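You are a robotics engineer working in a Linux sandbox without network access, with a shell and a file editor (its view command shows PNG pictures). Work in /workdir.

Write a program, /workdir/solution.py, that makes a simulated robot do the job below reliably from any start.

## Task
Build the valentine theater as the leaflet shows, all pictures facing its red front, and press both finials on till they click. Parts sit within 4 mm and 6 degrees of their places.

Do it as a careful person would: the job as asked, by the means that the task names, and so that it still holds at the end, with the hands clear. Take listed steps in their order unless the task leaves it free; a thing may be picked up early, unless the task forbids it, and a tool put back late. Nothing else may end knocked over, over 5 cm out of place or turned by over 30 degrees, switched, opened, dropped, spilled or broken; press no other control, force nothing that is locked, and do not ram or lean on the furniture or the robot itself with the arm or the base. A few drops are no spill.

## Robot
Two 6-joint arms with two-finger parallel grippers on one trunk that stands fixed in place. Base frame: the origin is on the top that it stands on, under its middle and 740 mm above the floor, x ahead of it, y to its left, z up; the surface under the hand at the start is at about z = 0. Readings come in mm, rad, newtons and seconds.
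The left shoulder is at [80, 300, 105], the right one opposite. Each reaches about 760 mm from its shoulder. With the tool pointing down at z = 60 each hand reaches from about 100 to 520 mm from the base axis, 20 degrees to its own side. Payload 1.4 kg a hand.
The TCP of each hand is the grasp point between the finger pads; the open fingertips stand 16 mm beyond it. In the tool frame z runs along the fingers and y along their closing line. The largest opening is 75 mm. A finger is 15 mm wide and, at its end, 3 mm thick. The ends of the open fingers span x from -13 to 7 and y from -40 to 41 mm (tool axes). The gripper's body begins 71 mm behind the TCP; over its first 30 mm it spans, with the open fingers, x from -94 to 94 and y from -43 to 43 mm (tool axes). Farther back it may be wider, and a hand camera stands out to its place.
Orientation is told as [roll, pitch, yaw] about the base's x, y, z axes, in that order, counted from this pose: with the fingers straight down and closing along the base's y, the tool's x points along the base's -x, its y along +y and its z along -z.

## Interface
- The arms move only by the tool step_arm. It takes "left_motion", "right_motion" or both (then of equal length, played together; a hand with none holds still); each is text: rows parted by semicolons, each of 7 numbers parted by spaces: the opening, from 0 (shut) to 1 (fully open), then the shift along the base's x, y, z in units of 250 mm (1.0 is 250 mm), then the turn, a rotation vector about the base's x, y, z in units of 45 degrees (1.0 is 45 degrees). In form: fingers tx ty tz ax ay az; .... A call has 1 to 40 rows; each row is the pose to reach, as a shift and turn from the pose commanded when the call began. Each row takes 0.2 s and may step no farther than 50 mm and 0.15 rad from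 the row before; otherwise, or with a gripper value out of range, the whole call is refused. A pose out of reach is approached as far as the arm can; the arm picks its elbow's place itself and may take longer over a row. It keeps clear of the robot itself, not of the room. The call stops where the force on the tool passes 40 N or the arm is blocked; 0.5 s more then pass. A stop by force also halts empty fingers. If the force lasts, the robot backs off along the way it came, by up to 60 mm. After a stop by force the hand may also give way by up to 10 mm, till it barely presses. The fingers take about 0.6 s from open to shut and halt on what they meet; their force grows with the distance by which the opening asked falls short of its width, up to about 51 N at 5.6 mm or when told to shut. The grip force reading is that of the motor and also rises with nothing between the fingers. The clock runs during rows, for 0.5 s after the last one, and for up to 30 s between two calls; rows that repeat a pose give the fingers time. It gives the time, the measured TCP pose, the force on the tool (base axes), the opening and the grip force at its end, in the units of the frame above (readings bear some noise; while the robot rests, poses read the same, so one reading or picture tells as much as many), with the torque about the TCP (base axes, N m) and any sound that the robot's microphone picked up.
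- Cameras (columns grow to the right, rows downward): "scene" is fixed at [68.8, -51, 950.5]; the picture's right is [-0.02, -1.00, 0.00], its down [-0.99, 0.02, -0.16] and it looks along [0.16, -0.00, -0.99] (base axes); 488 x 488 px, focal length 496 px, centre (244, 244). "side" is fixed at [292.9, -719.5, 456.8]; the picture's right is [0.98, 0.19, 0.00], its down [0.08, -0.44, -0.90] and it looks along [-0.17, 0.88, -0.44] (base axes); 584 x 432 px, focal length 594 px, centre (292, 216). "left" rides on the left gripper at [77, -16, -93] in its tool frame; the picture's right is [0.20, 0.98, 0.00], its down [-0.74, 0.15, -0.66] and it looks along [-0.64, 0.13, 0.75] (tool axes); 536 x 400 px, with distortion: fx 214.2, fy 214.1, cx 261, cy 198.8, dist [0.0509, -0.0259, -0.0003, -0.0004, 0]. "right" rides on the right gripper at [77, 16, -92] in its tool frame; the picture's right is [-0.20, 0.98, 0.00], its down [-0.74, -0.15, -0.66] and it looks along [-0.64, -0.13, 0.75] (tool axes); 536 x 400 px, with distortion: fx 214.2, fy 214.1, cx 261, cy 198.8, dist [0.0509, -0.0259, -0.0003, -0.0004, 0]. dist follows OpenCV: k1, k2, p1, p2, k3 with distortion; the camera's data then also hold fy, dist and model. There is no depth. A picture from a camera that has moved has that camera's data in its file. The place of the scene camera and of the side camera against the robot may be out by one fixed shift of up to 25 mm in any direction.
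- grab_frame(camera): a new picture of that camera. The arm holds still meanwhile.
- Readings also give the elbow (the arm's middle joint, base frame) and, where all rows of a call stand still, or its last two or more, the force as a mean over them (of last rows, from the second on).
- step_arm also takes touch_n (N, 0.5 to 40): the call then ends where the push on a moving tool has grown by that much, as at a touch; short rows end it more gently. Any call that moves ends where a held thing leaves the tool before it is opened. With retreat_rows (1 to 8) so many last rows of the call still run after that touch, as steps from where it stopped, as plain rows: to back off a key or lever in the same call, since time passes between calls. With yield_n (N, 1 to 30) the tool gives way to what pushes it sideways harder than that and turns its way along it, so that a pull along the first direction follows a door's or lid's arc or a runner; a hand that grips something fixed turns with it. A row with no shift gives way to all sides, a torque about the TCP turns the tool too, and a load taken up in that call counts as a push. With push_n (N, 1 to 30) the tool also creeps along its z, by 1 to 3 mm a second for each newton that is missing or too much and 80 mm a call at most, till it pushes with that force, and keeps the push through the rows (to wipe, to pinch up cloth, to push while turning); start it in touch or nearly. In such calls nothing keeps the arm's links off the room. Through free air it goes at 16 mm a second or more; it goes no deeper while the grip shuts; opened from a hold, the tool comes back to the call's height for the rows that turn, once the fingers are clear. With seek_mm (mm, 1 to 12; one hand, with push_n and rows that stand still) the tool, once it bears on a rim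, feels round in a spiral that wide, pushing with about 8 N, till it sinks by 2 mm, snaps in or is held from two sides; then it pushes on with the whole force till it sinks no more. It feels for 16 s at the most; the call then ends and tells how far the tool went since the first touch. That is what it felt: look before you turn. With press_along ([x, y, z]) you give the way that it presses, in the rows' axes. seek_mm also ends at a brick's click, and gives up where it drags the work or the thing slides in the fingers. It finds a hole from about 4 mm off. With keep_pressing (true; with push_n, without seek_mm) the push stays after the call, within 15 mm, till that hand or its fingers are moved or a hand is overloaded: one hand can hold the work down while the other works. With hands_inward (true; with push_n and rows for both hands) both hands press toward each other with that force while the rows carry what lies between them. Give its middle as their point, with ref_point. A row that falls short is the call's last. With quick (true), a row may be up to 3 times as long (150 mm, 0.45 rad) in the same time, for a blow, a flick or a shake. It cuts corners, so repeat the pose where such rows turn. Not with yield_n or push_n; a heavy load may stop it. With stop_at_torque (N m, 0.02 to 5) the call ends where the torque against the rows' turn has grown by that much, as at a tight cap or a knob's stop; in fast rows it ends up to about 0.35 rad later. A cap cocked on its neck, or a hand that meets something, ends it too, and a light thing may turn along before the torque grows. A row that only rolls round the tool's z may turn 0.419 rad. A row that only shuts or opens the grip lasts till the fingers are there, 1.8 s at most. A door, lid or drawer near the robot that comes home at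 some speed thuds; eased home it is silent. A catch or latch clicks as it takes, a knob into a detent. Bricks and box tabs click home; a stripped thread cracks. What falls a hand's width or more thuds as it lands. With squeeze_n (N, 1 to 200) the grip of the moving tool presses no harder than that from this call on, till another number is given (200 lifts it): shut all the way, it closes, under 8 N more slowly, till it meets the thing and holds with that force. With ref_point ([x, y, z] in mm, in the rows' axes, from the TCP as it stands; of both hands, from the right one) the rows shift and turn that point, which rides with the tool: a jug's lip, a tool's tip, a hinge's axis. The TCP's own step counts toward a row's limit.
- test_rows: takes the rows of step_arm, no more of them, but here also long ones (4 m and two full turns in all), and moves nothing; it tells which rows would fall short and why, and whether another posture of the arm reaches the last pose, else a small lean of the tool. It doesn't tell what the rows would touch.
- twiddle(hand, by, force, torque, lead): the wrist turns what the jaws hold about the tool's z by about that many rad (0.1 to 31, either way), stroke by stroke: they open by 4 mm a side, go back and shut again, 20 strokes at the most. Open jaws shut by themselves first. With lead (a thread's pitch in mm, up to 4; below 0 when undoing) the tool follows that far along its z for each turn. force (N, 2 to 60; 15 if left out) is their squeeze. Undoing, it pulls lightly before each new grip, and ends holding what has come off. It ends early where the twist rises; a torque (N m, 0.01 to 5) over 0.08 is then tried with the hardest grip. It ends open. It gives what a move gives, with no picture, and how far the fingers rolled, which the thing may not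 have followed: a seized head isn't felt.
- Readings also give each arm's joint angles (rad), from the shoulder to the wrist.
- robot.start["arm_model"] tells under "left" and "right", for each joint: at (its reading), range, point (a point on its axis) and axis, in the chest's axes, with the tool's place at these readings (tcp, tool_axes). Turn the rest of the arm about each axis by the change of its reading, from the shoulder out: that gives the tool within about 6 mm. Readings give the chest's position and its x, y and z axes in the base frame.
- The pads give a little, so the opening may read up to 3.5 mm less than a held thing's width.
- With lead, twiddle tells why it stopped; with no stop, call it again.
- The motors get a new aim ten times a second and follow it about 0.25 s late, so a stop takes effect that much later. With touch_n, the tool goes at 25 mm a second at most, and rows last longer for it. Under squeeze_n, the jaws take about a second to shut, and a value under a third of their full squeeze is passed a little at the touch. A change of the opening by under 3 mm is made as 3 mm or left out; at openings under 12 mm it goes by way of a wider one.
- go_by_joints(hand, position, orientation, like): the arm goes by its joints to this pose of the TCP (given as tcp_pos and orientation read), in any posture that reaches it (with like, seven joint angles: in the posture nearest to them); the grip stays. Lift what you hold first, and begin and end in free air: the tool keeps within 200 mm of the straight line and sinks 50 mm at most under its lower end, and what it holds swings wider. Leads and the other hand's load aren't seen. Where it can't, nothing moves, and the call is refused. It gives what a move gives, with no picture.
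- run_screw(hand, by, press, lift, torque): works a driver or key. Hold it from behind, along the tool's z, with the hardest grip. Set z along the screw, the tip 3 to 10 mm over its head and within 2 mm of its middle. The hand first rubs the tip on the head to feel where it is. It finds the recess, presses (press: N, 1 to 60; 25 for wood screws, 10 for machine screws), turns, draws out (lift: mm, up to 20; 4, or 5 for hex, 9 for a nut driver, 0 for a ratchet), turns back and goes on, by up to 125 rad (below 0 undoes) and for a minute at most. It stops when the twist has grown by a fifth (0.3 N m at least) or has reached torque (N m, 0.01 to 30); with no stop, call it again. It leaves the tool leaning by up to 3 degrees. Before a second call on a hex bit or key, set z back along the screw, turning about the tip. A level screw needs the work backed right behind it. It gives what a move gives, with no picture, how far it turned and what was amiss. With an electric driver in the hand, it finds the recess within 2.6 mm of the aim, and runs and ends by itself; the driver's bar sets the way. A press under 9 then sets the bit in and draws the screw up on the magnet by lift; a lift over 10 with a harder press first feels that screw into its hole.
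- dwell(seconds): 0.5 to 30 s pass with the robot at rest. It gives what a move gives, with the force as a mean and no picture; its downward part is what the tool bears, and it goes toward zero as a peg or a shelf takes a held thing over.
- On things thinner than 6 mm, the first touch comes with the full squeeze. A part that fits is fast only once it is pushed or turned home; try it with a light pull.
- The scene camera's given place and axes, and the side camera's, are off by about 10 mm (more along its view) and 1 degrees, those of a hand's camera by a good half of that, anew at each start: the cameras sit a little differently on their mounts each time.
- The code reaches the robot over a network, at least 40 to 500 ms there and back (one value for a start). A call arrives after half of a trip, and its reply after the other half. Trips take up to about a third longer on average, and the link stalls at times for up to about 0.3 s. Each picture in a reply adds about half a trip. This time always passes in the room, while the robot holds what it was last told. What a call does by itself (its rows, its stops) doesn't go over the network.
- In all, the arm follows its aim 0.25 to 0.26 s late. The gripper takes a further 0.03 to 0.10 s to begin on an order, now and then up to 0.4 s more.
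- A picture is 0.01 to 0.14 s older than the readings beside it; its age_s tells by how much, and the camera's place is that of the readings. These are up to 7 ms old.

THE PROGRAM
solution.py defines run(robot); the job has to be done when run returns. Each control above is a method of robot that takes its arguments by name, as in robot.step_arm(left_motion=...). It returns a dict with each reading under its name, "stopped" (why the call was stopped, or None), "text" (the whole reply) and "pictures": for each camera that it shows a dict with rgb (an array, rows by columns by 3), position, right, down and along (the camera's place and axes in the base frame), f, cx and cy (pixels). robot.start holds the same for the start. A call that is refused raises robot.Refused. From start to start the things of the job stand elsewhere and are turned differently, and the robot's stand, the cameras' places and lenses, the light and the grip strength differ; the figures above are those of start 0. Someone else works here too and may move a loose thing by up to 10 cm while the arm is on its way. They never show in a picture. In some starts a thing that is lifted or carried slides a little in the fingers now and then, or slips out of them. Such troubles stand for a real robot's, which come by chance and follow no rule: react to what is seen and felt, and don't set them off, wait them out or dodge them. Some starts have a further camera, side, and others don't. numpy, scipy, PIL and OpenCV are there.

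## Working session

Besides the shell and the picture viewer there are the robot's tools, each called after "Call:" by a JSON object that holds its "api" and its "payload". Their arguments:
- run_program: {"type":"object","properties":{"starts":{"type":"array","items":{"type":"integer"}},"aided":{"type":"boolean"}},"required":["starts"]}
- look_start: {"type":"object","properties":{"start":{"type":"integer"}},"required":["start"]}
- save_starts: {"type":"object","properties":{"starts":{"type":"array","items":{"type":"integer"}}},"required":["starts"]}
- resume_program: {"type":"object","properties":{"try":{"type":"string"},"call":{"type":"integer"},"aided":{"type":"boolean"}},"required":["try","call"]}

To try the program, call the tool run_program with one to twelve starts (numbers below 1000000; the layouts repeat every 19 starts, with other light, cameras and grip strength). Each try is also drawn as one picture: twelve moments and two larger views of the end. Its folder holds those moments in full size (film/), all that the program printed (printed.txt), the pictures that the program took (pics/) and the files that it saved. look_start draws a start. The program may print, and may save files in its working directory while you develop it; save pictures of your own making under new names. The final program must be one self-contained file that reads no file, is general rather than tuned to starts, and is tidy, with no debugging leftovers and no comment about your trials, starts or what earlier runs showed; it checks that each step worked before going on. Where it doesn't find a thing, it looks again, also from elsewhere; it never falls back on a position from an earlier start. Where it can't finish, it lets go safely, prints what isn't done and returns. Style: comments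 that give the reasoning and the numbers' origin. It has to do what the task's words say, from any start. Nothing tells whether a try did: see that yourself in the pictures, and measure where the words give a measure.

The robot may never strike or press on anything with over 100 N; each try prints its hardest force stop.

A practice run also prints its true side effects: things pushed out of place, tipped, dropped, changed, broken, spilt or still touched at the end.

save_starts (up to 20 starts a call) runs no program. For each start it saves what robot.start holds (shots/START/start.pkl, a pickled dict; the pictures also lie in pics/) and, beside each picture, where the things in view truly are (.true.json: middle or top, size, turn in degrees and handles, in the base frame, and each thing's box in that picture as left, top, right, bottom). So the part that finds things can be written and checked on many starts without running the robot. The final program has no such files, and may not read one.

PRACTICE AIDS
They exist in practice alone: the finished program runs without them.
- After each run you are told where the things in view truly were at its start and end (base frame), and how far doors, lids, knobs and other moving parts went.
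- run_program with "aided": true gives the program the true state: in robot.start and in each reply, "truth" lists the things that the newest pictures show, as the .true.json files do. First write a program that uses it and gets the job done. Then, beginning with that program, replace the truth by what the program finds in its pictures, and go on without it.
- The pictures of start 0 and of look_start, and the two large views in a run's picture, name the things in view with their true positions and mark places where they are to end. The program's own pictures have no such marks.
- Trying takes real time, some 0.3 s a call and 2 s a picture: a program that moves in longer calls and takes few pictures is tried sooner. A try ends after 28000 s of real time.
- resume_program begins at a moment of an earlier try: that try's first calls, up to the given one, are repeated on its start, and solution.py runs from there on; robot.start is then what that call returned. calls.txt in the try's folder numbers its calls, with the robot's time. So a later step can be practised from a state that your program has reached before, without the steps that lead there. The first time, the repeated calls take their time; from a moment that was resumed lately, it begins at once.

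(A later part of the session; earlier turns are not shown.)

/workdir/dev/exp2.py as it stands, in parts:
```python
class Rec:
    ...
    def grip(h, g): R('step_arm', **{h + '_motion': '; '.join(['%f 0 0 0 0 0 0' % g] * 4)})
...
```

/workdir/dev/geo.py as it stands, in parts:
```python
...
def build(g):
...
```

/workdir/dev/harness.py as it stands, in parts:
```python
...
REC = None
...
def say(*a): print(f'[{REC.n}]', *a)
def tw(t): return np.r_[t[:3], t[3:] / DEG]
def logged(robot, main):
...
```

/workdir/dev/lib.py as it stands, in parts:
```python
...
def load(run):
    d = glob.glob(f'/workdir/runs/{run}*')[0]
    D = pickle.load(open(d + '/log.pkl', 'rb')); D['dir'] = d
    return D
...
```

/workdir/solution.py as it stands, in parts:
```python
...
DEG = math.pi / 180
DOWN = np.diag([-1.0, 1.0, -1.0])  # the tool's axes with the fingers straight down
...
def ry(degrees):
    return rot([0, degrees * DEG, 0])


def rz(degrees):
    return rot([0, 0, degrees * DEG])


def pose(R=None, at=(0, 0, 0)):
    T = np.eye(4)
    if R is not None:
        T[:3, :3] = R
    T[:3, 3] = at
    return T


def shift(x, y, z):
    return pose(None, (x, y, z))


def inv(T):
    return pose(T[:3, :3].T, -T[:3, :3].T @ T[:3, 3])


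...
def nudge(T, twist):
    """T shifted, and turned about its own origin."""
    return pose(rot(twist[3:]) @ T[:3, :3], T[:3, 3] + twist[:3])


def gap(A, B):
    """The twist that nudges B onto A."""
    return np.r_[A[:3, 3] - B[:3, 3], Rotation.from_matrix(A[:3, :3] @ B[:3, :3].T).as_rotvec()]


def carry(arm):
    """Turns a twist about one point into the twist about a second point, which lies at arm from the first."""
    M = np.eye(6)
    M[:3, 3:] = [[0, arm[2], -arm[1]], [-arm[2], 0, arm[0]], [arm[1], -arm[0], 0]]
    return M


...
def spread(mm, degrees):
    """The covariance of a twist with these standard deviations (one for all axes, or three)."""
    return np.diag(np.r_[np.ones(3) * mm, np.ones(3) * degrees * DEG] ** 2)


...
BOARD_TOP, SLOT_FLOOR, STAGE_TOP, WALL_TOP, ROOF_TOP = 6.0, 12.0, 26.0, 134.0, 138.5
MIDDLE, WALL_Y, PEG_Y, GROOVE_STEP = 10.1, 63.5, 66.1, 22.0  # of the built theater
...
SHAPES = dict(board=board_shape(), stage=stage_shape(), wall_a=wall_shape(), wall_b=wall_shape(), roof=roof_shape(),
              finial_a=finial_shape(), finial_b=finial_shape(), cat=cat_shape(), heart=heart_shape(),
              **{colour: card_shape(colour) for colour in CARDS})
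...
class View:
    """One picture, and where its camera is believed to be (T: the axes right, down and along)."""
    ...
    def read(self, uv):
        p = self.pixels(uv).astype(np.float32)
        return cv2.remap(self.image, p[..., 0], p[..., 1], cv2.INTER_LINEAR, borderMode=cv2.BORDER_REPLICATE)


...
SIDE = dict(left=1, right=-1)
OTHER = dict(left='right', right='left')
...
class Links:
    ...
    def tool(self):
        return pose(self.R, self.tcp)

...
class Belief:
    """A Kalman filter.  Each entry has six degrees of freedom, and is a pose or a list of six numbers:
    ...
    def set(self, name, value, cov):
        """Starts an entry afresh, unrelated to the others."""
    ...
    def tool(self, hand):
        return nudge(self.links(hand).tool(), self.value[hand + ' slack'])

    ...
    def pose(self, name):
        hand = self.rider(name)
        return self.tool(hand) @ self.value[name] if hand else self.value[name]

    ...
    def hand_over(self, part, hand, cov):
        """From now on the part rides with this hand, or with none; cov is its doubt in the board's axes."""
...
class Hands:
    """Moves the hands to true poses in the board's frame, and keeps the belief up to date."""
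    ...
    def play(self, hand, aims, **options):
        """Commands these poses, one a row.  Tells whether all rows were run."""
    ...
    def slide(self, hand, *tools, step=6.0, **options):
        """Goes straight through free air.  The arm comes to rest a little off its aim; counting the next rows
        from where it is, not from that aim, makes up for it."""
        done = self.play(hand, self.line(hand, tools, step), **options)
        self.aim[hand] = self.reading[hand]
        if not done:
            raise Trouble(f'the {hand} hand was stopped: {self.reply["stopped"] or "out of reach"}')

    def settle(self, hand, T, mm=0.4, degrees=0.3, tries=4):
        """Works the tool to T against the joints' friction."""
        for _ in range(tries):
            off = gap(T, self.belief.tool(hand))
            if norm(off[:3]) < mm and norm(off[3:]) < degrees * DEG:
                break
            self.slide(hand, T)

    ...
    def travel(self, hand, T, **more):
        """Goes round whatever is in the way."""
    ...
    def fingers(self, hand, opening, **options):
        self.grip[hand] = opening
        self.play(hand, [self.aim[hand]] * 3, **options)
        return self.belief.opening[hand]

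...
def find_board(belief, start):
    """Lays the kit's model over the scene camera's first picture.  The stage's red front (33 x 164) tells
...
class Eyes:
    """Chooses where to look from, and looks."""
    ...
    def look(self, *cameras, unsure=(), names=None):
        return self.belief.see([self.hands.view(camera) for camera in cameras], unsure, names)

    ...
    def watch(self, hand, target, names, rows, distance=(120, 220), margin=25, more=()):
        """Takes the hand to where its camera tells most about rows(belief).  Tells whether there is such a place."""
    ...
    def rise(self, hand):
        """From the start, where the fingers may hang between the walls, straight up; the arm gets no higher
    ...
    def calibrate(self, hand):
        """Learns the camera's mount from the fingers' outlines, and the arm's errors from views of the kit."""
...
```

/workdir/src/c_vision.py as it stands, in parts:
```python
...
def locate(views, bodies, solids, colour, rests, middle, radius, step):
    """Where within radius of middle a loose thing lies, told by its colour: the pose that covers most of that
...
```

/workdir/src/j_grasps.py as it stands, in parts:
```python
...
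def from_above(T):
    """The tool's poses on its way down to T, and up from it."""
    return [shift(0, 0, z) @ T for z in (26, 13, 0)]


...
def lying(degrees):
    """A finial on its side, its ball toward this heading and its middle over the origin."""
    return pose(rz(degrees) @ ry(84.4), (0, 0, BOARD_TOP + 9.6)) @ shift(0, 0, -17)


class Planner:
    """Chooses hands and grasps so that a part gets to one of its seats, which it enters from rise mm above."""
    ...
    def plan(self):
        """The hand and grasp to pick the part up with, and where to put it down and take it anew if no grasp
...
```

```bash
cd /workdir; cat src/j_grasps.py dev/dry.py dev/lib.py dev/harness.py dev/exp3.py dev/show.py dev/build.py
```

```text
# ---------------------------------------------------------------- how to hold each part

class Grasp:
    """A way to hold a part: the tool's pose in the part's frame, what lies between the pads, and how wide the
    fingers go on and off it.  The spot comes to lie past the TCP by deep; the pads' middle is at 5 mm."""

    def __init__(self, closing, tilt, spot, width, opening, cost=0.0, squeeze=200, deep=5):
        R = rz(closing) @ ry(-tilt) @ DOWN  # at closing 0 the fingers shut along y and lean toward +x
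        self.T = pose(R, np.array(spot) - deep * R[:, 2])
        self.width, self.opening, self.cost, self.squeeze = width, opening, cost, squeeze


def grasps(part):
    """The arms get a tool no higher than 170 mm unless it is tilted, so most grasps are.  Plates are held by
    their faces, near the top, the tool tilted in their plane."""
    along_x, along_y = (90, -90), (0, 180)
    if part.startswith('wall'):
        return [Grasp(c, tilt, (x, 0, 106), 13, 34, abs(x) / 100 + abs(tilt - 40) / 200) for c in along_y for tilt in range(10, 80, 10)
                for x in (-20, 0, 20)]
    if part in CARDS:
        return [Grasp(c, tilt, (0, y, 98), 3, 15, abs(y) / 100) for c in along_x for tilt in range(20, 75, 5) for y in range(-45, 46, 15)]
    if part == 'roof':
        return ([Grasp(c, tilt, (0, y, 20), 18, 42, abs(y) / 100) for c in along_x for tilt in range(10, 60, 6) for y in (-18, 0, 18)]
                + [Grasp(c, tilt, (0, 0, 20), 60, OPEN, 0.4) for c in along_y for tilt in range(10, 60, 6)])
    if part == 'heart':
        return [Grasp(c, tilt, (0, y, z), 3, 20, 0.1 * (y != 0) + abs(tilt - 40) / 300) for c in along_x for tilt in range(15, 95, 10)
                for y, z in ((0, 43), (-15, 46), (15, 46))]
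    if part == 'cat':
        # In its slot it stands too near the roof for a finger behind it, so it has to be held by its edges there.
        return ([Grasp(c, tilt, (0, 0, z), 22, 42, squeeze=12) for c in along_y for tilt in range(35, 80, 5) for z in (49.5, 68)]
                + [Grasp(c, tilt, (0, 0, 64), 3, 18) for c in along_x for tilt in range(-10, 70, 10)])
    # Held at the fingers' ends, or these would meet the board beside a finial that lies.
    return [Grasp(c, tilt, (0, 0, BALL_Z), 20, 36, abs(abs(tilt) - 35) / 200, deep=9) for c in range(0, 360, 15)
            for tilt in (*range(25, 110, 10), -95)]


def from_above(T):
    """The tool's poses on its way down to T, and up from it."""
    return [shift(0, 0, z) @ T for z in (26, 13, 0)]


def withdrawal(T):
    """The tool's poses on its way off a seated part."""
    return [shift(0, 0, 24 * share) @ T @ shift(0, 0, -20 * share) for share in (0, 0.3, 0.6, 1)]


def lying(degrees):
    """A finial on its side, its ball toward this heading and its middle over the origin."""
    return pose(rz(degrees) @ ry(84.4), (0, 0, BOARD_TOP + 9.6)) @ shift(0, 0, -17)


class Planner:
    """Chooses hands and grasps so that a part gets to one of its seats, which it enters from rise mm above."""

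    def __init__(self, belief, part, seats, rise):
        self.belief, self.part, self.grasps = belief, part, grasps(part)
        self.spaces, self.known = {}, {}
        self.seats, self.rise = seats, rise
        self.seating = {hand: np.array([self.best_seat(hand, grasp)[0] for grasp in self.grasps]) for hand in SIDE}

    def grade(self, hand, grasp, tools, top):
        """From 0 (won't do) to 2 (joints and fingers have all the room that they need); top need only be reached."""
        key = (hand, grasp.opening, len(tools), *np.round(top.ravel(), 1))  # a round part's seats and grasps repeat
            if key[:2] not in self.spaces:
                self.spaces[key[:2]] = Space(self.belief, hand, grasp.opening, without=(self.part, OTHER[hand]))
            space = self.spaces[key[:2]]
            high = leeway(solve(space.base, top) - self.belief.value[hand + ' joints'])
            free, clear = space.rating(tools) if high > 0 else (0, 0)
            self.known[key] = (min(free / 0.3, high / 0.3, 1) + min(clear / 8, 1)) * (free > 0 and clear > 2)

    def best_seat(self, hand, grasp):
        """The grade of the seat that this hand reaches best with this grasp, and its number."""
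        grades = [self.grade(hand, grasp, withdrawal(seat @ grasp.T), shift(0, 0, self.rise) @ seat @ grasp.T) for seat in self.seats]
        return max(grades), int(np.argmax(grades))

    def best(self, P, grades):
        """The best (worth, hand, grasp) for reaching the part at P, among grasps that have these other grades."""
        plans = [(0, None, None)]
        for hand in SIDE:
            for k in np.flatnonzero(grades[hand]):
                grasp, tools = self.grasps[k], from_above(P @ self.grasps[k].T)
                pair = self.grade(hand, grasp, tools, tools[0]), grades[hand][k]
                if pair[0] > 0:
                    plans.append((1 + min(pair) + 0.2 * max(pair) - grasp.cost, hand, grasp))
        return max(plans, key=lambda plan: plan[0])

    def rests(self):
        """Other places where the part could be put down for a while."""
        belief, rng, now = self.belief, self.belief.rng, self.belief.pose(self.part)
        others = Blocks([(belief.pose(name), ranges) for name in belief.things() if name not in ('room', 'board', self.part)
                         for ranges in SHAPES[name].boxes] + [(np.eye(4), ranges) for ranges in SHAPES['board'].boxes[1:]])
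        if self.part in ('cat', 'heart'):
            yield from (shift(x, y, BOARD_TOP) for x in RACK.values() for y in (-150, -240))
        for _ in range(3000 * self.part.startswith(('wall', 'finial', 'roof'))):
            turn = rng.uniform(0, 360)
            P = shift(*rng.uniform((-150, -290), (150, 290)), 0) @ (lying(turn) if 'finial' in self.part else pose(rz(turn), (0, 0, BOARD_TOP)))
            cloud = apply(P, SHAPES[self.part].cloud)
            if (np.abs(cloud[:, :2]) < (152, 292)).all() and others.distance(cloud).min() > 14 and norm(P[:2, 3] - now[:2, 3]) < 330:
                yield P

    def plan(self):
        """The hand and grasp to pick the part up with, and where to put it down and take it anew if no grasp
        serves both where it is and at its seat."""
        now = self.belief.pose(self.part)
        worth, hand, grasp = self.best(now, self.seating)
        if worth > 0:
            return hand, grasp, None
        tools = [from_above(now @ grasp.T) for grasp in self.grasps]
        picking = {hand: np.array([self.grade(hand, g, way, way[0]) for g, way in zip(self.grasps, tools)]) for hand in SIDE}
        best = (0,)
        for rest in itertools.islice(self.rests(), 150):
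            first = self.best(rest, picking)
            if first[0] > best[0]:
                best = max(best, (min(first[0], self.best(rest, self.seating)[0]), *first[1:], rest), key=lambda plan: plan[0])
        if best[0] == 0:
            raise Trouble(f'no hand can bring the {self.part} to its place')
        return best[1:]
exec(open('/workdir/dev/lib.py').read())
def setup(k):
    st=pickle.load(open(f'/workdir/shots/{k}/start.pkl','rb'))
    b=Belief(); H=Hands(Dummy(st),b); o=find_board(b,st); TB=truth_board(k)
    for h in SIDE: b.value[h+' base']=inv(TB)@FIRST_JOINT[h]@pose(rot((0,-0.02,0)),(0,0,-1.6))
    v=View('scene camera',st['pictures']['scene']); v.T=b.pose(v.name)
    FR=[shift(0,0,6)]+[pose(rz(a)@ry(84.4),(0,0,6+9.6))@shift(0,0,-17) for a in range(0,360,15)]
    T,s=locate([v],b.bodies,SHAPES['roof'].solids,'red',[pose(rz(a),(0,0,6)) for a in range(-90,90,3)],(-88,200),170,3); b.set('roof',T,spread(1,1))
    for name in ('finial_a','finial_b'):
        T,s=locate([v],b.bodies,SHAPES[name].solids,'gold',FR,(-100,-125),150,2); b.set(name,T,spread(3,5))
    return b
SEATS=dict(wall_a=[pose(rz(180),(MIDDLE,-WALL_Y,12))],wall_b=[shift(MIDDLE,WALL_Y,12)],
  **{c:[shift(MIDDLE+22*(2-i),0,26)] for i,c in enumerate(CARDS)},roof=[pose(rz(a),(MIDDLE,0,134)) for a in (0,180)],
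  finial_a=[pose(rz(a),(MIDDLE,PEG_Y,138.5)) for a in range(0,360,15)],finial_b=[pose(rz(a),(MIDDLE,-PEG_Y,138.5)) for a in range(0,360,15)],
  cat=[shift(-70,-30,12)],heart=[shift(MIDDLE,0,138.5)])
def desc(g):
    z=g.T[:3,2]; return 'hd%d t%d at%s'%(round(math.atan2(-g.T[0,1],g.T[1,1])/DEG),round(math.acos(-z[2])/DEG),(g.T[:3,3]+5*z).round().astype(int))
if __name__=='__main__':
  for k in map(int,sys.argv[1:]):
    b=setup(k); print('start',k)
    for part,seats in SEATS.items():
        print('  ',part,'lying' if b.pose(part)[2,2]<0.5 else '',end=' ')
        for stage in range(2):
          t=time.time(); P=Planner(b,part,seats,122 if part in CARDS else 28)
          try:
            h,g,rest=P.plan(); T=b.pose(part)@g.T; w=from_above(T)
            print(h,desc(g),'pick %.2f'%P.grade(h,g,w,w[0]),end=' ')
            if rest is None: print('seat %.2f'%P.best_seat(h,g)[0],end=' '); break
            w=from_above(rest@g.T); print('rest %.2f'%P.grade(h,g,w,w[0]),rest[:2,3].round(),round(heading(rest)),'%.1fs ->'%(time.time()-t),end=' '); b.value[part]=rest
          except Trouble as e: print('FAIL',e,end=' '); break
        print('%.1fs'%(time.time()-t))
        b.value[part]=seats[0]
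import sys,pickle,time,json,glob,copy,os
sys.path.insert(0,'/workdir/dev')
for _f in sorted(glob.glob('/workdir/src/[a-z]_*.py')): exec(compile(open(_f).read(),_f,'exec'))
from mont import mont
np.set_printoptions(precision=2, suppress=True, linewidth=170)
def overlay(belief, view, names=None, s=2, crop=None):
    view.T = belief.pose(view.name)
    E = Edges(view, belief.bodies(view.name), names or belief.things(), spacing=5.0)
    im = cv2.resize(np.clip(view.image[:, :, ::-1] * 128, 0, 255).astype(np.uint8), None, fx=s, fy=s, interpolation=cv2.INTER_CUBIC)
    if len(E.uv):
        E.match(3); d, m = E.pick(np.zeros(len(E.uv)), 1.5)
        for i, p in enumerate((view.pixels(E.uv) + 0.5) * s - 0.5):
            good = m[i] > 0.15 and abs(d[i]) < 1
            cv2.circle(im, tuple(int(v * 16) for v in p), 14, (0, 255, 0) if good else (0, 0, 255), -1, cv2.LINE_AA, 4)
    if crop is not None:
        c = (view.pixels(view.project(np.array(crop[0], float))[0]) * s).astype(int); r = int(crop[1] * s)
        im = cv2.getRectSubPix(im, (2 * r, 2 * r), (float(c[0]), float(c[1])))
    return im[::-1, ::-1].copy() if view.name.split()[0] in SIDE else im
def truth_board(k):
    t = {x['name']: x for x in json.load(open(glob.glob(f'/workdir/shots/{k}/pics/*scene.true.json')[0]))['things']}['theater board']
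    return pose(rz(t['yaw'] + 90), t['centre'][:2] + [0])
class Dummy:
    def __init__(s, start): s.start = start
def load(run):
    d = glob.glob(f'/workdir/runs/{run}*')[0]
    D = pickle.load(open(d + '/log.pkl', 'rb')); D['dir'] = d
    return D
def picture(D, n):
    """view for call number n (1-based)"""
    name, kw, r = D['log'][n - 1]; c = kw['camera']; p = dict(r['pictures'][c]); p['rgb'] = cv2.imdecode(p['rgb'], 1)
    return View(c + ' camera', p)
def state(D, s, after=True):
    b = Belief(); b.__dict__.update(copy.deepcopy(s['before'])); b.cov = b.cov.astype(float)
    if after: b.value = dict(s['after'])
    views = []
    for c in s['cams']:
        n = max(i + 1 for i in range(s['n']) if D['log'][i][0] == 'grab_frame' and D['log'][i][1]['camera'] + ' camera' == c)
        views.append(picture(D, n))
    for v in views: v.T = b.pose(v.name)
    return b, views
import pickle, time, zlib, base64, traceback
np.set_printoptions(precision=2, suppress=True, linewidth=200)
class Rec:
    """Logs every call; pictures are kept as PNG files by the runner, so only their data go into the log."""
    def __init__(s, robot):
        s._r = robot; s.start = robot.start; s.Refused = robot.Refused; s.log = []; s.n = 0; s.states = []; s.truth = {}
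        s.keep(robot.start)
    def keep(s, r):
        if r.get('truth'): s.truth = r['truth']
    def __getattr__(s, name):
        def call(**kw):
            r = getattr(s._r, name)(**kw); s.n += 1; s.keep(r)
            q = dict(r)
            if q.get('pictures'):
                q['pictures'] = {c: dict(p, rgb=cv2.imencode('.jpg', p['rgb'], [cv2.IMWRITE_JPEG_QUALITY, 97, cv2.IMWRITE_JPEG_SAMPLING_FACTOR, cv2.IMWRITE_JPEG_SAMPLING_FACTOR_444])[1]) for c, p in q['pictures'].items()}
            s.log.append((name, kw, q))
            for k in r:
                if 'out of reach' in k or 'sound' in k or 'heard' in k or (k == 'stopped' and r[k]): print(f'  [{s.n}]', k, r[k])
            return r
        return call
REC = None
def dump(b): return dict(value=dict(b.value), cov=b.cov.astype(np.float32), span=dict(b.span), holder=dict(b.holder), angles=dict(b.angles), opening=dict(b.opening), play=dict(b.play), mast=getattr(b, 'mast', None))
_see = Belief.see
def see(self, views, unsure=(), names=None):
    before = dump(self); f = _see(self, views, unsure, names)
    if REC is not None and hasattr(self, 'mast'):
        REC.states.append(dict(n=REC.n, cams=[v.name for v in views], unsure=unsure, names=names, before=before, after=dict(self.value), fit=f))
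    return f
Belief.see = see
def say(*a): print(f'[{REC.n}]', *a)
def tw(t): return np.r_[t[:3], t[3:] / DEG]
def logged(robot, main):
    global REC
    REC = Rec(robot)
    try: main(REC)
    except Exception: traceback.print_exc(); print(traceback.format_exc())
    finally:
        st = dict(robot.start)
        pickle.dump(dict(start=st, log=REC.log, states=REC.states), open('log.pkl', 'wb'))
def main(robot):
    b = Belief(); H = Hands(robot, b); o = find_board(b, robot.start); E = Eyes(H)
    for h in SIDE: E.rise(h)
    for h in ('left', 'right'):
        home = b.tool(h)
        E.calibrate(h); say(h, 'calibrated', [(np.round(s['fit'][s['cams'][0]], 2)) for s in REC.states[-8:]], b.value[h + ' joints'] / DEG)
        if h == 'left': H.travel(h, home)
    h = 'right'
    more = [(np.eye(4), ((-160, -30), (-170, -90), (0, 42))), (np.eye(4), ((-230, -10), (100, 330), (0, 30)))]
    for target, n, d in (((-75, -125, 20), 5, (90, 150)), ((-127, -125, 20), 4, (90, 150)), ((-100, -188, 50), 6, (80, 150)), ((-100, -262, 40), 4, (80, 150)), ((50, -195, 70), 2, (150, 250))):
        for T in E.vantages(h, np.array(target, float), d, 14, n, more):
            if H.way(h, T, more=more):
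                H.travel(h, T, more=more); f = E.look(h); say(target, np.round(f[h + ' camera'], 2), tw(gap(T, b.tool(h))))
    H.travel(h, home, more=more)
    h = 'left'
    for target, n, d in (((-100, -188, 50), 4, (100, 200)), ((50, -195, 70), 2, (150, 250))):
        for T in E.vantages(h, np.array(target, float), d, 14, n, more):
            if H.way(h, T, more=more):
                H.travel(h, T, more=more); f = E.look(h); say(target, np.round(f[h + ' camera'], 2), tw(gap(T, b.tool(h))))
def run(robot): logged(robot, main)
exec(open('/workdir/dev/lib.py').read())
# show.py run scale cols n1 n2 ... : overlays of the states whose call number is n
D=load(sys.argv[1]); ims=[]
for n in map(int,sys.argv[4:]):
    s=[s for s in D['states'] if s['n']==n][-1]
    b,vs=state(D,s)
    for v in vs:
        if v.name.startswith('s') and not os.environ.get('SC'): continue
        im=overlay(b,v,s=float(sys.argv[2])); cv2.putText(im,'%d %s %.2f'%(n,v.name,s['fit'][v.name][0]),(3,16),0,0.6,(0,255,255),2); ims.append(im)
mont(ims,int(sys.argv[3]))
import sys,glob
def source(extra=()):
    return ''.join(open(f).read() for f in sorted(glob.glob('/workdir/src/[a-z]_*.py')))+''.join('\n\n'+open(f).read() for f in extra)
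if __name__=='__main__':
    open('/workdir/solution.py','w').write(source(sys.argv[1:]))
```

```bash
cd /workdir; ls runs; ls start0/pics
```

```text
002_start2
003_start16
004_start12
004_start13
004_start3
005_start2
005_start8
000_left.json
000_left.png
000_right.json
000_right.png
000_scene.json
000_scene.png
000_side.json
000_side.png
```

View /workdir/start0/pics/000_scene.png

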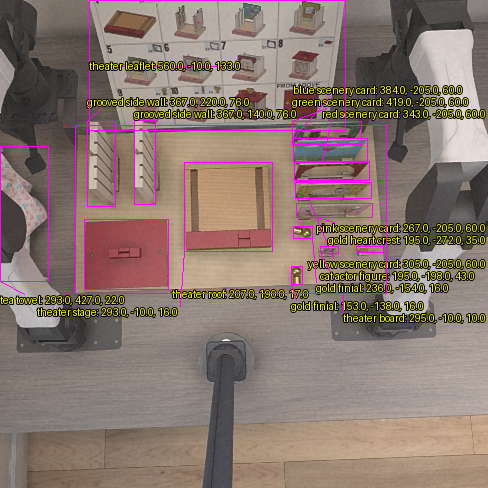

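View /workdir/start0/pics/000_side.png

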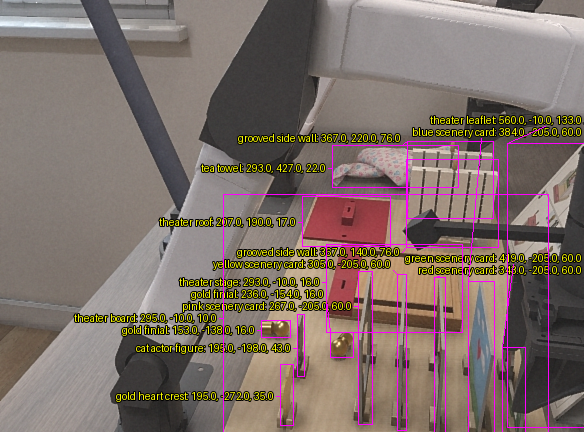

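```bash
cd /workdir; cat > src/k_job.py <<'EOF'


# ---------------------------------------------------------------- the job

class Job:
    def __init__(self, robot):
        self.belief = Belief()
        self.hands = Hands(robot, self.belief)
        self.eyes = Eyes(self.hands)
        self.origin = None
        self.built = ['stage']

    def prepare(self):
        belief = self.belief
        self.origin = find_board(belief, self.hands.robot.start)
        for hand in SIDE:
            self.eyes.rise(hand)
        for hand in SIDE:
            self.eyes.calibrate(hand)
            self.park(hand)
        view = self.hands.view('scene')
        view.T = belief.pose(view.name)
        T, _ = locate([view], belief.bodies, SHAPES['roof'].solids, 'red', [pose(rz(a), (0, 0, BOARD_TOP)) for a in range(-90, 90, 3)], (-88, 200), 170, 3)
        belief.set('roof', T, spread((3, 3, 0.1), (0.1, 0.1, 3)))
        for part in ('finial_a', 'finial_b'):
            T, _ = locate([view], belief.bodies, SHAPES[part].solids, 'gold', [shift(0, 0, BOARD_TOP)] + [lying(a) for a in range(0, 360, 15)], (-100, -125), 150, 2)
            belief.set(part, T, spread((3, 3, 0.1), (0.1, 0.1, 10 * (T[2, 2] < 0.5))))

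    def park(self, hand):
        side = SIDE[hand]
        self.hands.travel(hand, self.origin @ pose(rz(35 * side) @ ry(-40) @ DOWN, (300, 480 * side, 280)))

    def seats(self, part):
        at = self.belief.pose
        if part.startswith('wall'):
            return [at('stage') @ (shift(MIDDLE, WALL_Y, SLOT_FLOOR) if part == 'wall_b' else pose(rz(180), (MIDDLE, -WALL_Y, SLOT_FLOOR)))]

    def take(self, part, hand, grasp):
        belief, hands = self.belief, self.hands
        hands.grip[hand] = grasp.opening
        hands.travel(hand, from_above(belief.pose(part) @ grasp.T)[0])
        for k in range(3):
            self.eyes.look(hand, unsure=[part])
            hands.settle(hand, from_above(belief.pose(part) @ grasp.T)[k], mm=0.7, degrees=0.7)
        self.eyes.look(hand, unsure=[part])
        width = hands.fingers(hand, 0, squeeze_n=grasp.squeeze)
        belief.hand_over(part, hand, spread(1, 1))
        return width
EOF
python3 - <<'EOF'
import re
s=open('/workdir/dev/harness.py').read()
s=s.replace("s.truth = {}","s.truth = {}; s.marks = {}")
s=s.replace("states=REC.states)","states=REC.states, marks=REC.marks, first=FIRST)")
s+='''
FIRST = 0
CHECKPOINT = None
def plain(job):
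    H = job.hands
    return dict(belief={k: v for k, v in job.belief.__dict__.items()},
                hands={k: v for k, v in H.__dict__.items() if k not in ('robot', 'belief', 'lenses', 'reply')},
                lenses={h: dict(v.__dict__, image=v.image.shape) for h, v in H.lenses.items()},
                job={k: v for k, v in job.__dict__.items() if k not in ('belief', 'hands', 'eyes')})
def mark(job, label=''):
    REC.marks[REC.n + FIRST] = (label, zlib.compress(pickle.dumps(plain(job)))); say('mark', label)
def restore(robot):
    d = pickle.loads(zlib.decompress(base64.b64decode(CHECKPOINT)))
    job = Job.__new__(Job); job.belief = Belief(); job.belief.__dict__.update(d['belief'])
    H = job.hands = Hands.__new__(Hands); H.__dict__.update(d['hands']); H.robot = robot; H.belief = job.belief; H.reply = robot.start; H.lenses = {}
    for h, v in d['lenses'].items():
        H.lenses[h] = View.__new__(View); H.lenses[h].__dict__.update(v, image=np.zeros(v['image'], np.float32))
    job.eyes = Eyes(H); job.__dict__.update(d['job'])
    return job
'''
s=s.replace("def say(*a): print(f'[{REC.n}]', *a)","def say(*a): print(f'[{REC.n + FIRST}]', *a)")
s=s.replace("print(f'  [{s.n}]', k, r[k])","print(f'  [{s.n + FIRST}]', k, r[k])")
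open('/workdir/dev/harness.py','w').write(s)
open('/workdir/dev/build.py','w').write('''import sys,glob,pickle,base64
def source(extra=()):
    return ''.join(open(f).read() for f in sorted(glob.glob('/workdir/src/[a-z]_*.py')))+''.join('\\n\\n'+open(f).read() for f in extra)
if __name__=='__main__':
    # build.py [files] [@run:call]  (the checkpoint at that call is embedded for resume_program)
    s=source([a for a in sys.argv[1:] if a[0]!='@'])
    for a in sys.argv[1:]:
        if a[0]=='@':
            run,n=a[1:].split(':'); D=pickle.load(open(glob.glob(f'/workdir/runs/{run}*')[0]+'/log.pkl','rb'))
            s+=f"\\nFIRST = {n}\\nCHECKPOINT = {base64.b64encode(D['marks'][int(n)][1])!r}\\n"
    open('/workdir/solution.py','w').write(s)
''')
EOF
cat > dev/exp4.py <<'EOF'
def main(robot):
    J = Job(robot); b, H = J.belief, J.hands
    J.prepare(); mark(J, 'prepared')
    h = 'left'
    H.travel(h, pose(ry(-40) @ DOWN, (10, 63, 190)))
    # raw steps: cumulative command against reading
    r0 = H.reading[h].copy(); q0 = b.angles[h].copy(); a0 = H.aim[h].copy()
    for axis in (0, 1, 2, 3, 4, 5):
        out = []
        for c in (1, 2, 3, 2.5, 2, 1.5, 1, 0.5, 0, -1, -0.5, 0):
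            t = np.zeros(6); t[axis] = c * (1 if axis < 3 else DEG)
            H.play(h, [nudge(a0, t)])
            out.append(tw(gap(H.reading[h], r0))[axis])
        say(axis, np.array(out), tw(gap(H.reading[h], r0)))
    P = Planner(b, 'wall_b', J.seats('wall_b'), 28); hand, g, rest = P.plan(); say(hand, rest)
    say('width', J.take('wall_b', hand, g)); mark(J, 'taken')
    H.slide(hand, shift(0, 0, 30) @ b.tool(hand))
    f = J.eyes.look(hand, unsure=['wall_b']); say(f['wall_b'], tw(gap(b.value['wall_b'], inv(g.T))))
    H.travel(hand, shift(0, 0, 28) @ J.seats('wall_b')[0] @ inv(b.value['wall_b']))
    f = J.eyes.look(hand, unsure=['wall_b']); say(f['wall_b'], tw(gap(b.value['wall_b'], inv(g.T))))
    def rows(t): return (t.rows('wall_b') - carry(t.pose('wall_b')[:3, 3] - t.pose('stage')[:3, 3]) @ t.rows('stage')) * np.r_[1, 1, 0.3, 20, 60, 60][:, None]
    say('doubt', np.sqrt(np.diag(rows(b) @ b.cov @ rows(b).T)))
    say(J.eyes.watch(OTHER[hand], J.seats('wall_b')[0][:3, 3] + (0, 0, 30), ['stage', 'wall_b'], rows))
    for k in range(4):
        f = J.eyes.look('left', 'right', unsure=['wall_b']); 
        goal = shift(0, 0, 17) @ J.seats('wall_b')[0]
        say(np.round(f['wall_b'], 2), 'off', tw(gap(b.pose('wall_b'), goal)), 'doubt', np.sqrt(np.diag(rows(b) @ b.cov @ rows(b).T)))
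        if k < 3: H.settle(hand, goal @ inv(b.value['wall_b']), 0.2, 0.15)
    mark(J, 'hover')
    a0 = H.aim[hand].copy()
    for d in range(2, 24, 2):
        H.play(hand, [shift(0, 0, -d) @ a0])
        say(d, tw(gap(b.pose('wall_b'), J.seats('wall_b')[0])), H.reply[hand + '_ft_force'], H.reply[hand + '_torque'])
    f = J.eyes.look('left', 'right', unsure=['wall_b']); say(np.round(f['wall_b'], 2), tw(gap(b.pose('wall_b'), J.seats('wall_b')[0])))
def run(robot): logged(robot, main)
EOF
python3 dev/build.py dev/harness.py dev/exp4.py
```

```text
(no output)
```

Call:
{"api": "run_program", "payload": {"starts": [3]}}

```text
start 3: the program ran to its end; ended at 187 s after 144 calls; force stops 0; side effects: th wall1 is still touched; picture: runs/006_start3/film.png
truly, at the start (base frame, mm): grooved side wall middle [367.0, 190.0, 76.0], turned -90.0 degrees; grooved side wall middle [367.0, 270.0, 76.0], turned -90.0 degrees; red scenery card middle [343.0, -155.0, 60.0], turned -90.0 degrees; pink scenery card middle [267.0, -155.0, 60.0], turned -90.0 degrees; green scenery card middle [419.0, -155.0, 60.0], turned -90.0 degrees; yellow scenery card middle [305.0, -155.0, 60.0], turned -90.0 degrees; blue scenery card middle [384.0, -155.0, 60.0], turned -90.0 degrees; theater roof middle [207.0, 240.0, 17.0], turned -90.0 degrees; gold heart crest middle [195.0, -222.0, 35.0], turned -90.0 degrees; cat actor figure middle [195.0, -148.0, 43.0], turned -90.0 degrees; gold finial middle [220.0, -85.0, 23.0], turned -90.0 degrees; gold finial middle [168.0, -85.0, 23.0], turned -90.0 degrees; tea towel middle [293.0, 477.0, 22.0], its own corners [[429.0, 491.0, 1.0], [309.0, 539.0, 1.0], [166.0, 393.0, 1.0], [273.0, 530.0, 30.0]], 20% lying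 open; theater stage middle [293.0, 40.0, 16.0], turned -90.0 degrees; theater board middle [295.0, 40.0, 10.0], turned -90.0 degrees; theater leaflet middle [565.0, 29.0, 133.0], turned -91.0 degrees
truly, at the end (base frame, mm): grooved side wall middle [367.0, 190.0, 76.0], turned -90.0 degrees; grooved side wall middle [305.0, 104.0, 82.0], turned -90.0 degrees; red scenery card middle [343.0, -155.0, 60.0], turned -90.0 degrees; pink scenery card middle [267.0, -155.0, 60.0], turned -90.0 degrees; green scenery card middle [419.0, -155.0, 60.0], turned -90.0 degrees; yellow scenery card middle [305.0, -155.0, 60.0], turned -90.0 degrees; blue scenery card middle [384.0, -155.0, 60.0], turned -90.0 degrees; theater roof middle [207.0, 240.0, 17.0], turned -90.0 degrees; gold heart crest middle [195.0, -222.0, 35.0], turned -90.0 degrees; cat actor figure middle [195.0, -148.0, 43.0], turned -90.0 degrees; gold finial middle [220.0, -85.0, 23.0], turned -90.0 degrees; gold finial middle [168.0, -85.0, 23.0], turned -90.0 degrees; theater stage middle [293.0, 40.0, 16.0], turned -90.0 degrees; theater board middle [295.0, 40.0, 10.0], turned -90.0 degrees; theater leaflet middle [565.0, 29.0, 133.0], turned -91.0 degrees; tea towel middle [293.0, 477.0, 22.0], its own corners [[429.0, 491.0, 1.0], [309.0, 539.0, 1.0], [166.0, 393.0, 1.0], [273.0, 530.0, 30.0]], 20% lying open
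[22] mark prepared
[35] 0 [ 0.3  1.7  2.1  2.1  2.1  1.5  1.5  0.7  0.7 -0.2 -0.2 -0.3] [-0.3  -1.   -0.3   0.09  0.    0.07]
[47] 1 [ 0.   1.2  1.9  1.9  1.8  1.4  1.4  0.5 -0.1 -0.7 -0.6 -0.6] [ 0.1  -0.6   0.3   0.09 -0.   -0.27]
[59] 2 [ 0.7  2.7  2.8  2.8  2.8  2.9  1.3  1.3  0.5 -0.6  0.2  0.2] [-0.1  -0.9   0.2   0.04 -0.11 -0.19]
[71] 3 [ 0.79  1.84  2.74  2.78  2.16  1.76  1.59  0.7   0.48 -0.66 -0.62 -0.31] [ 0.1  -1.    0.4  -0.31 -0.12 -0.08]
[83] 4 [ 0.69  1.37  2.52  2.46  2.01  1.78  0.86  0.57 -0.23 -0.92 -0.92 -0.52] [ 0.7  -0.7   1.3   0.   -0.52  0.06]
[95] 5 [ 0.92  1.63  2.47  2.47  1.99  1.73  1.46  0.43 -0.05 -0.89 -0.4  -0.23] [ 0.5  -0.8   0.6  -0.   -0.23 -0.23]
[95] left None
[107] width 12.6
[107] mark taken
[109] (0.3372739062015637, 212) [-0.49  0.31  0.2  -0.25 -0.32 -0.28]
[111] (0.4051907380198184, 267) [-0.54 -0.37  0.24  0.21 -0.34 -0.17]
[111] doubt [0.68 0.22 0.05 0.04 0.19 0.17]
[111] False
[113] [  0.39 267.  ] off [ 1.33 -0.   11.55  0.12 -0.1  -0.32] doubt [0.58 0.17 0.04 0.03 0.16 0.14]
[119] [  0.34 265.  ] off [ 0.63 -1.29  0.55 -0.14 -0.11  0.04] doubt [0.52 0.18 0.04 0.03 0.15 0.13]
[125] [  0.34 264.  ] off [ 0.5  -0.76  0.93  0.04  0.19 -0.65] doubt [0.48 0.17 0.04 0.03 0.14 0.12]
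[131] [  0.4 264. ] off [ 0.12  0.45 -0.12  0.03  0.04  0.03] doubt [0.44 0.15 0.04 0.02 0.13 0.11]
[131] mark hover
[132] 2 [-0.1   0.82 15.19  0.12  0.04  0.12] [0.0, 0.9, -0.4] [-0.01, 0.02, 0.0]
[133] 4 [ 0.01  0.54 13.2   0.03  0.04  0.13] [-0.6, 0.4, -1.4] [-0.01, -0.01, -0.02]
[134] 6 [ 0.35 -0.38 11.71 -0.05 -0.13  0.14] [1.3, -0.7, -0.7] [0.01, -0.03, -0.05]
[135] 8 [ 0.54 -0.04  9.92 -0.05 -0.13  0.19] [0.4, -0.8, -0.3] [0.0, 0.0, 0.02]
[136] 10 [ 0.55 -0.03  8.32 -0.06 -0.13  0.19] [0.3, -0.3, -0.3] [0.01, 0.02, 0.03]
[137] 12 [ 0.31  0.06  6.03 -0.06 -0.13  0.23] [-0.6, -0.2, -0.2] [0.01, 0.01, 0.03]
[138] 14 [ 0.63 -0.17  3.94 -0.14 -0.25  0.29] [0.6, -0.1, -0.3] [0.0, -0.05, 0.0]
[139] 16 [ 0.83 -0.02  2.15 -0.14 -0.25  0.22] [0.2, 0.4, -0.6] [-0.01, -0.01, 0.01]
[140] 18 [ 0.82 -0.11  0.35 -0.15 -0.25  0.25] [-1.9, -0.3, 4.2] [0.04, -0.02, 0.02]
[141] 20 [ 1.18  0.79 -0.13 -0.06 -0.36  0.36] [-1.2, 0.4, 7.6] [0.05, 0.38, -0.02]
[142] 22 [ 1.64  0.67 -0.51 -0.19 -0.54  0.34] [-2.5, 0.9, 10.3] [0.06, 0.44, 0.04]
[144] [  0.28 292.  ] [ 1.48 -0.67  0.63 -0.35 -0.63  0.09]
```

```bash
cd /workdir; python3 dev/show.py 006 1.5 2 109 131 144
```

```text
(no output)
```

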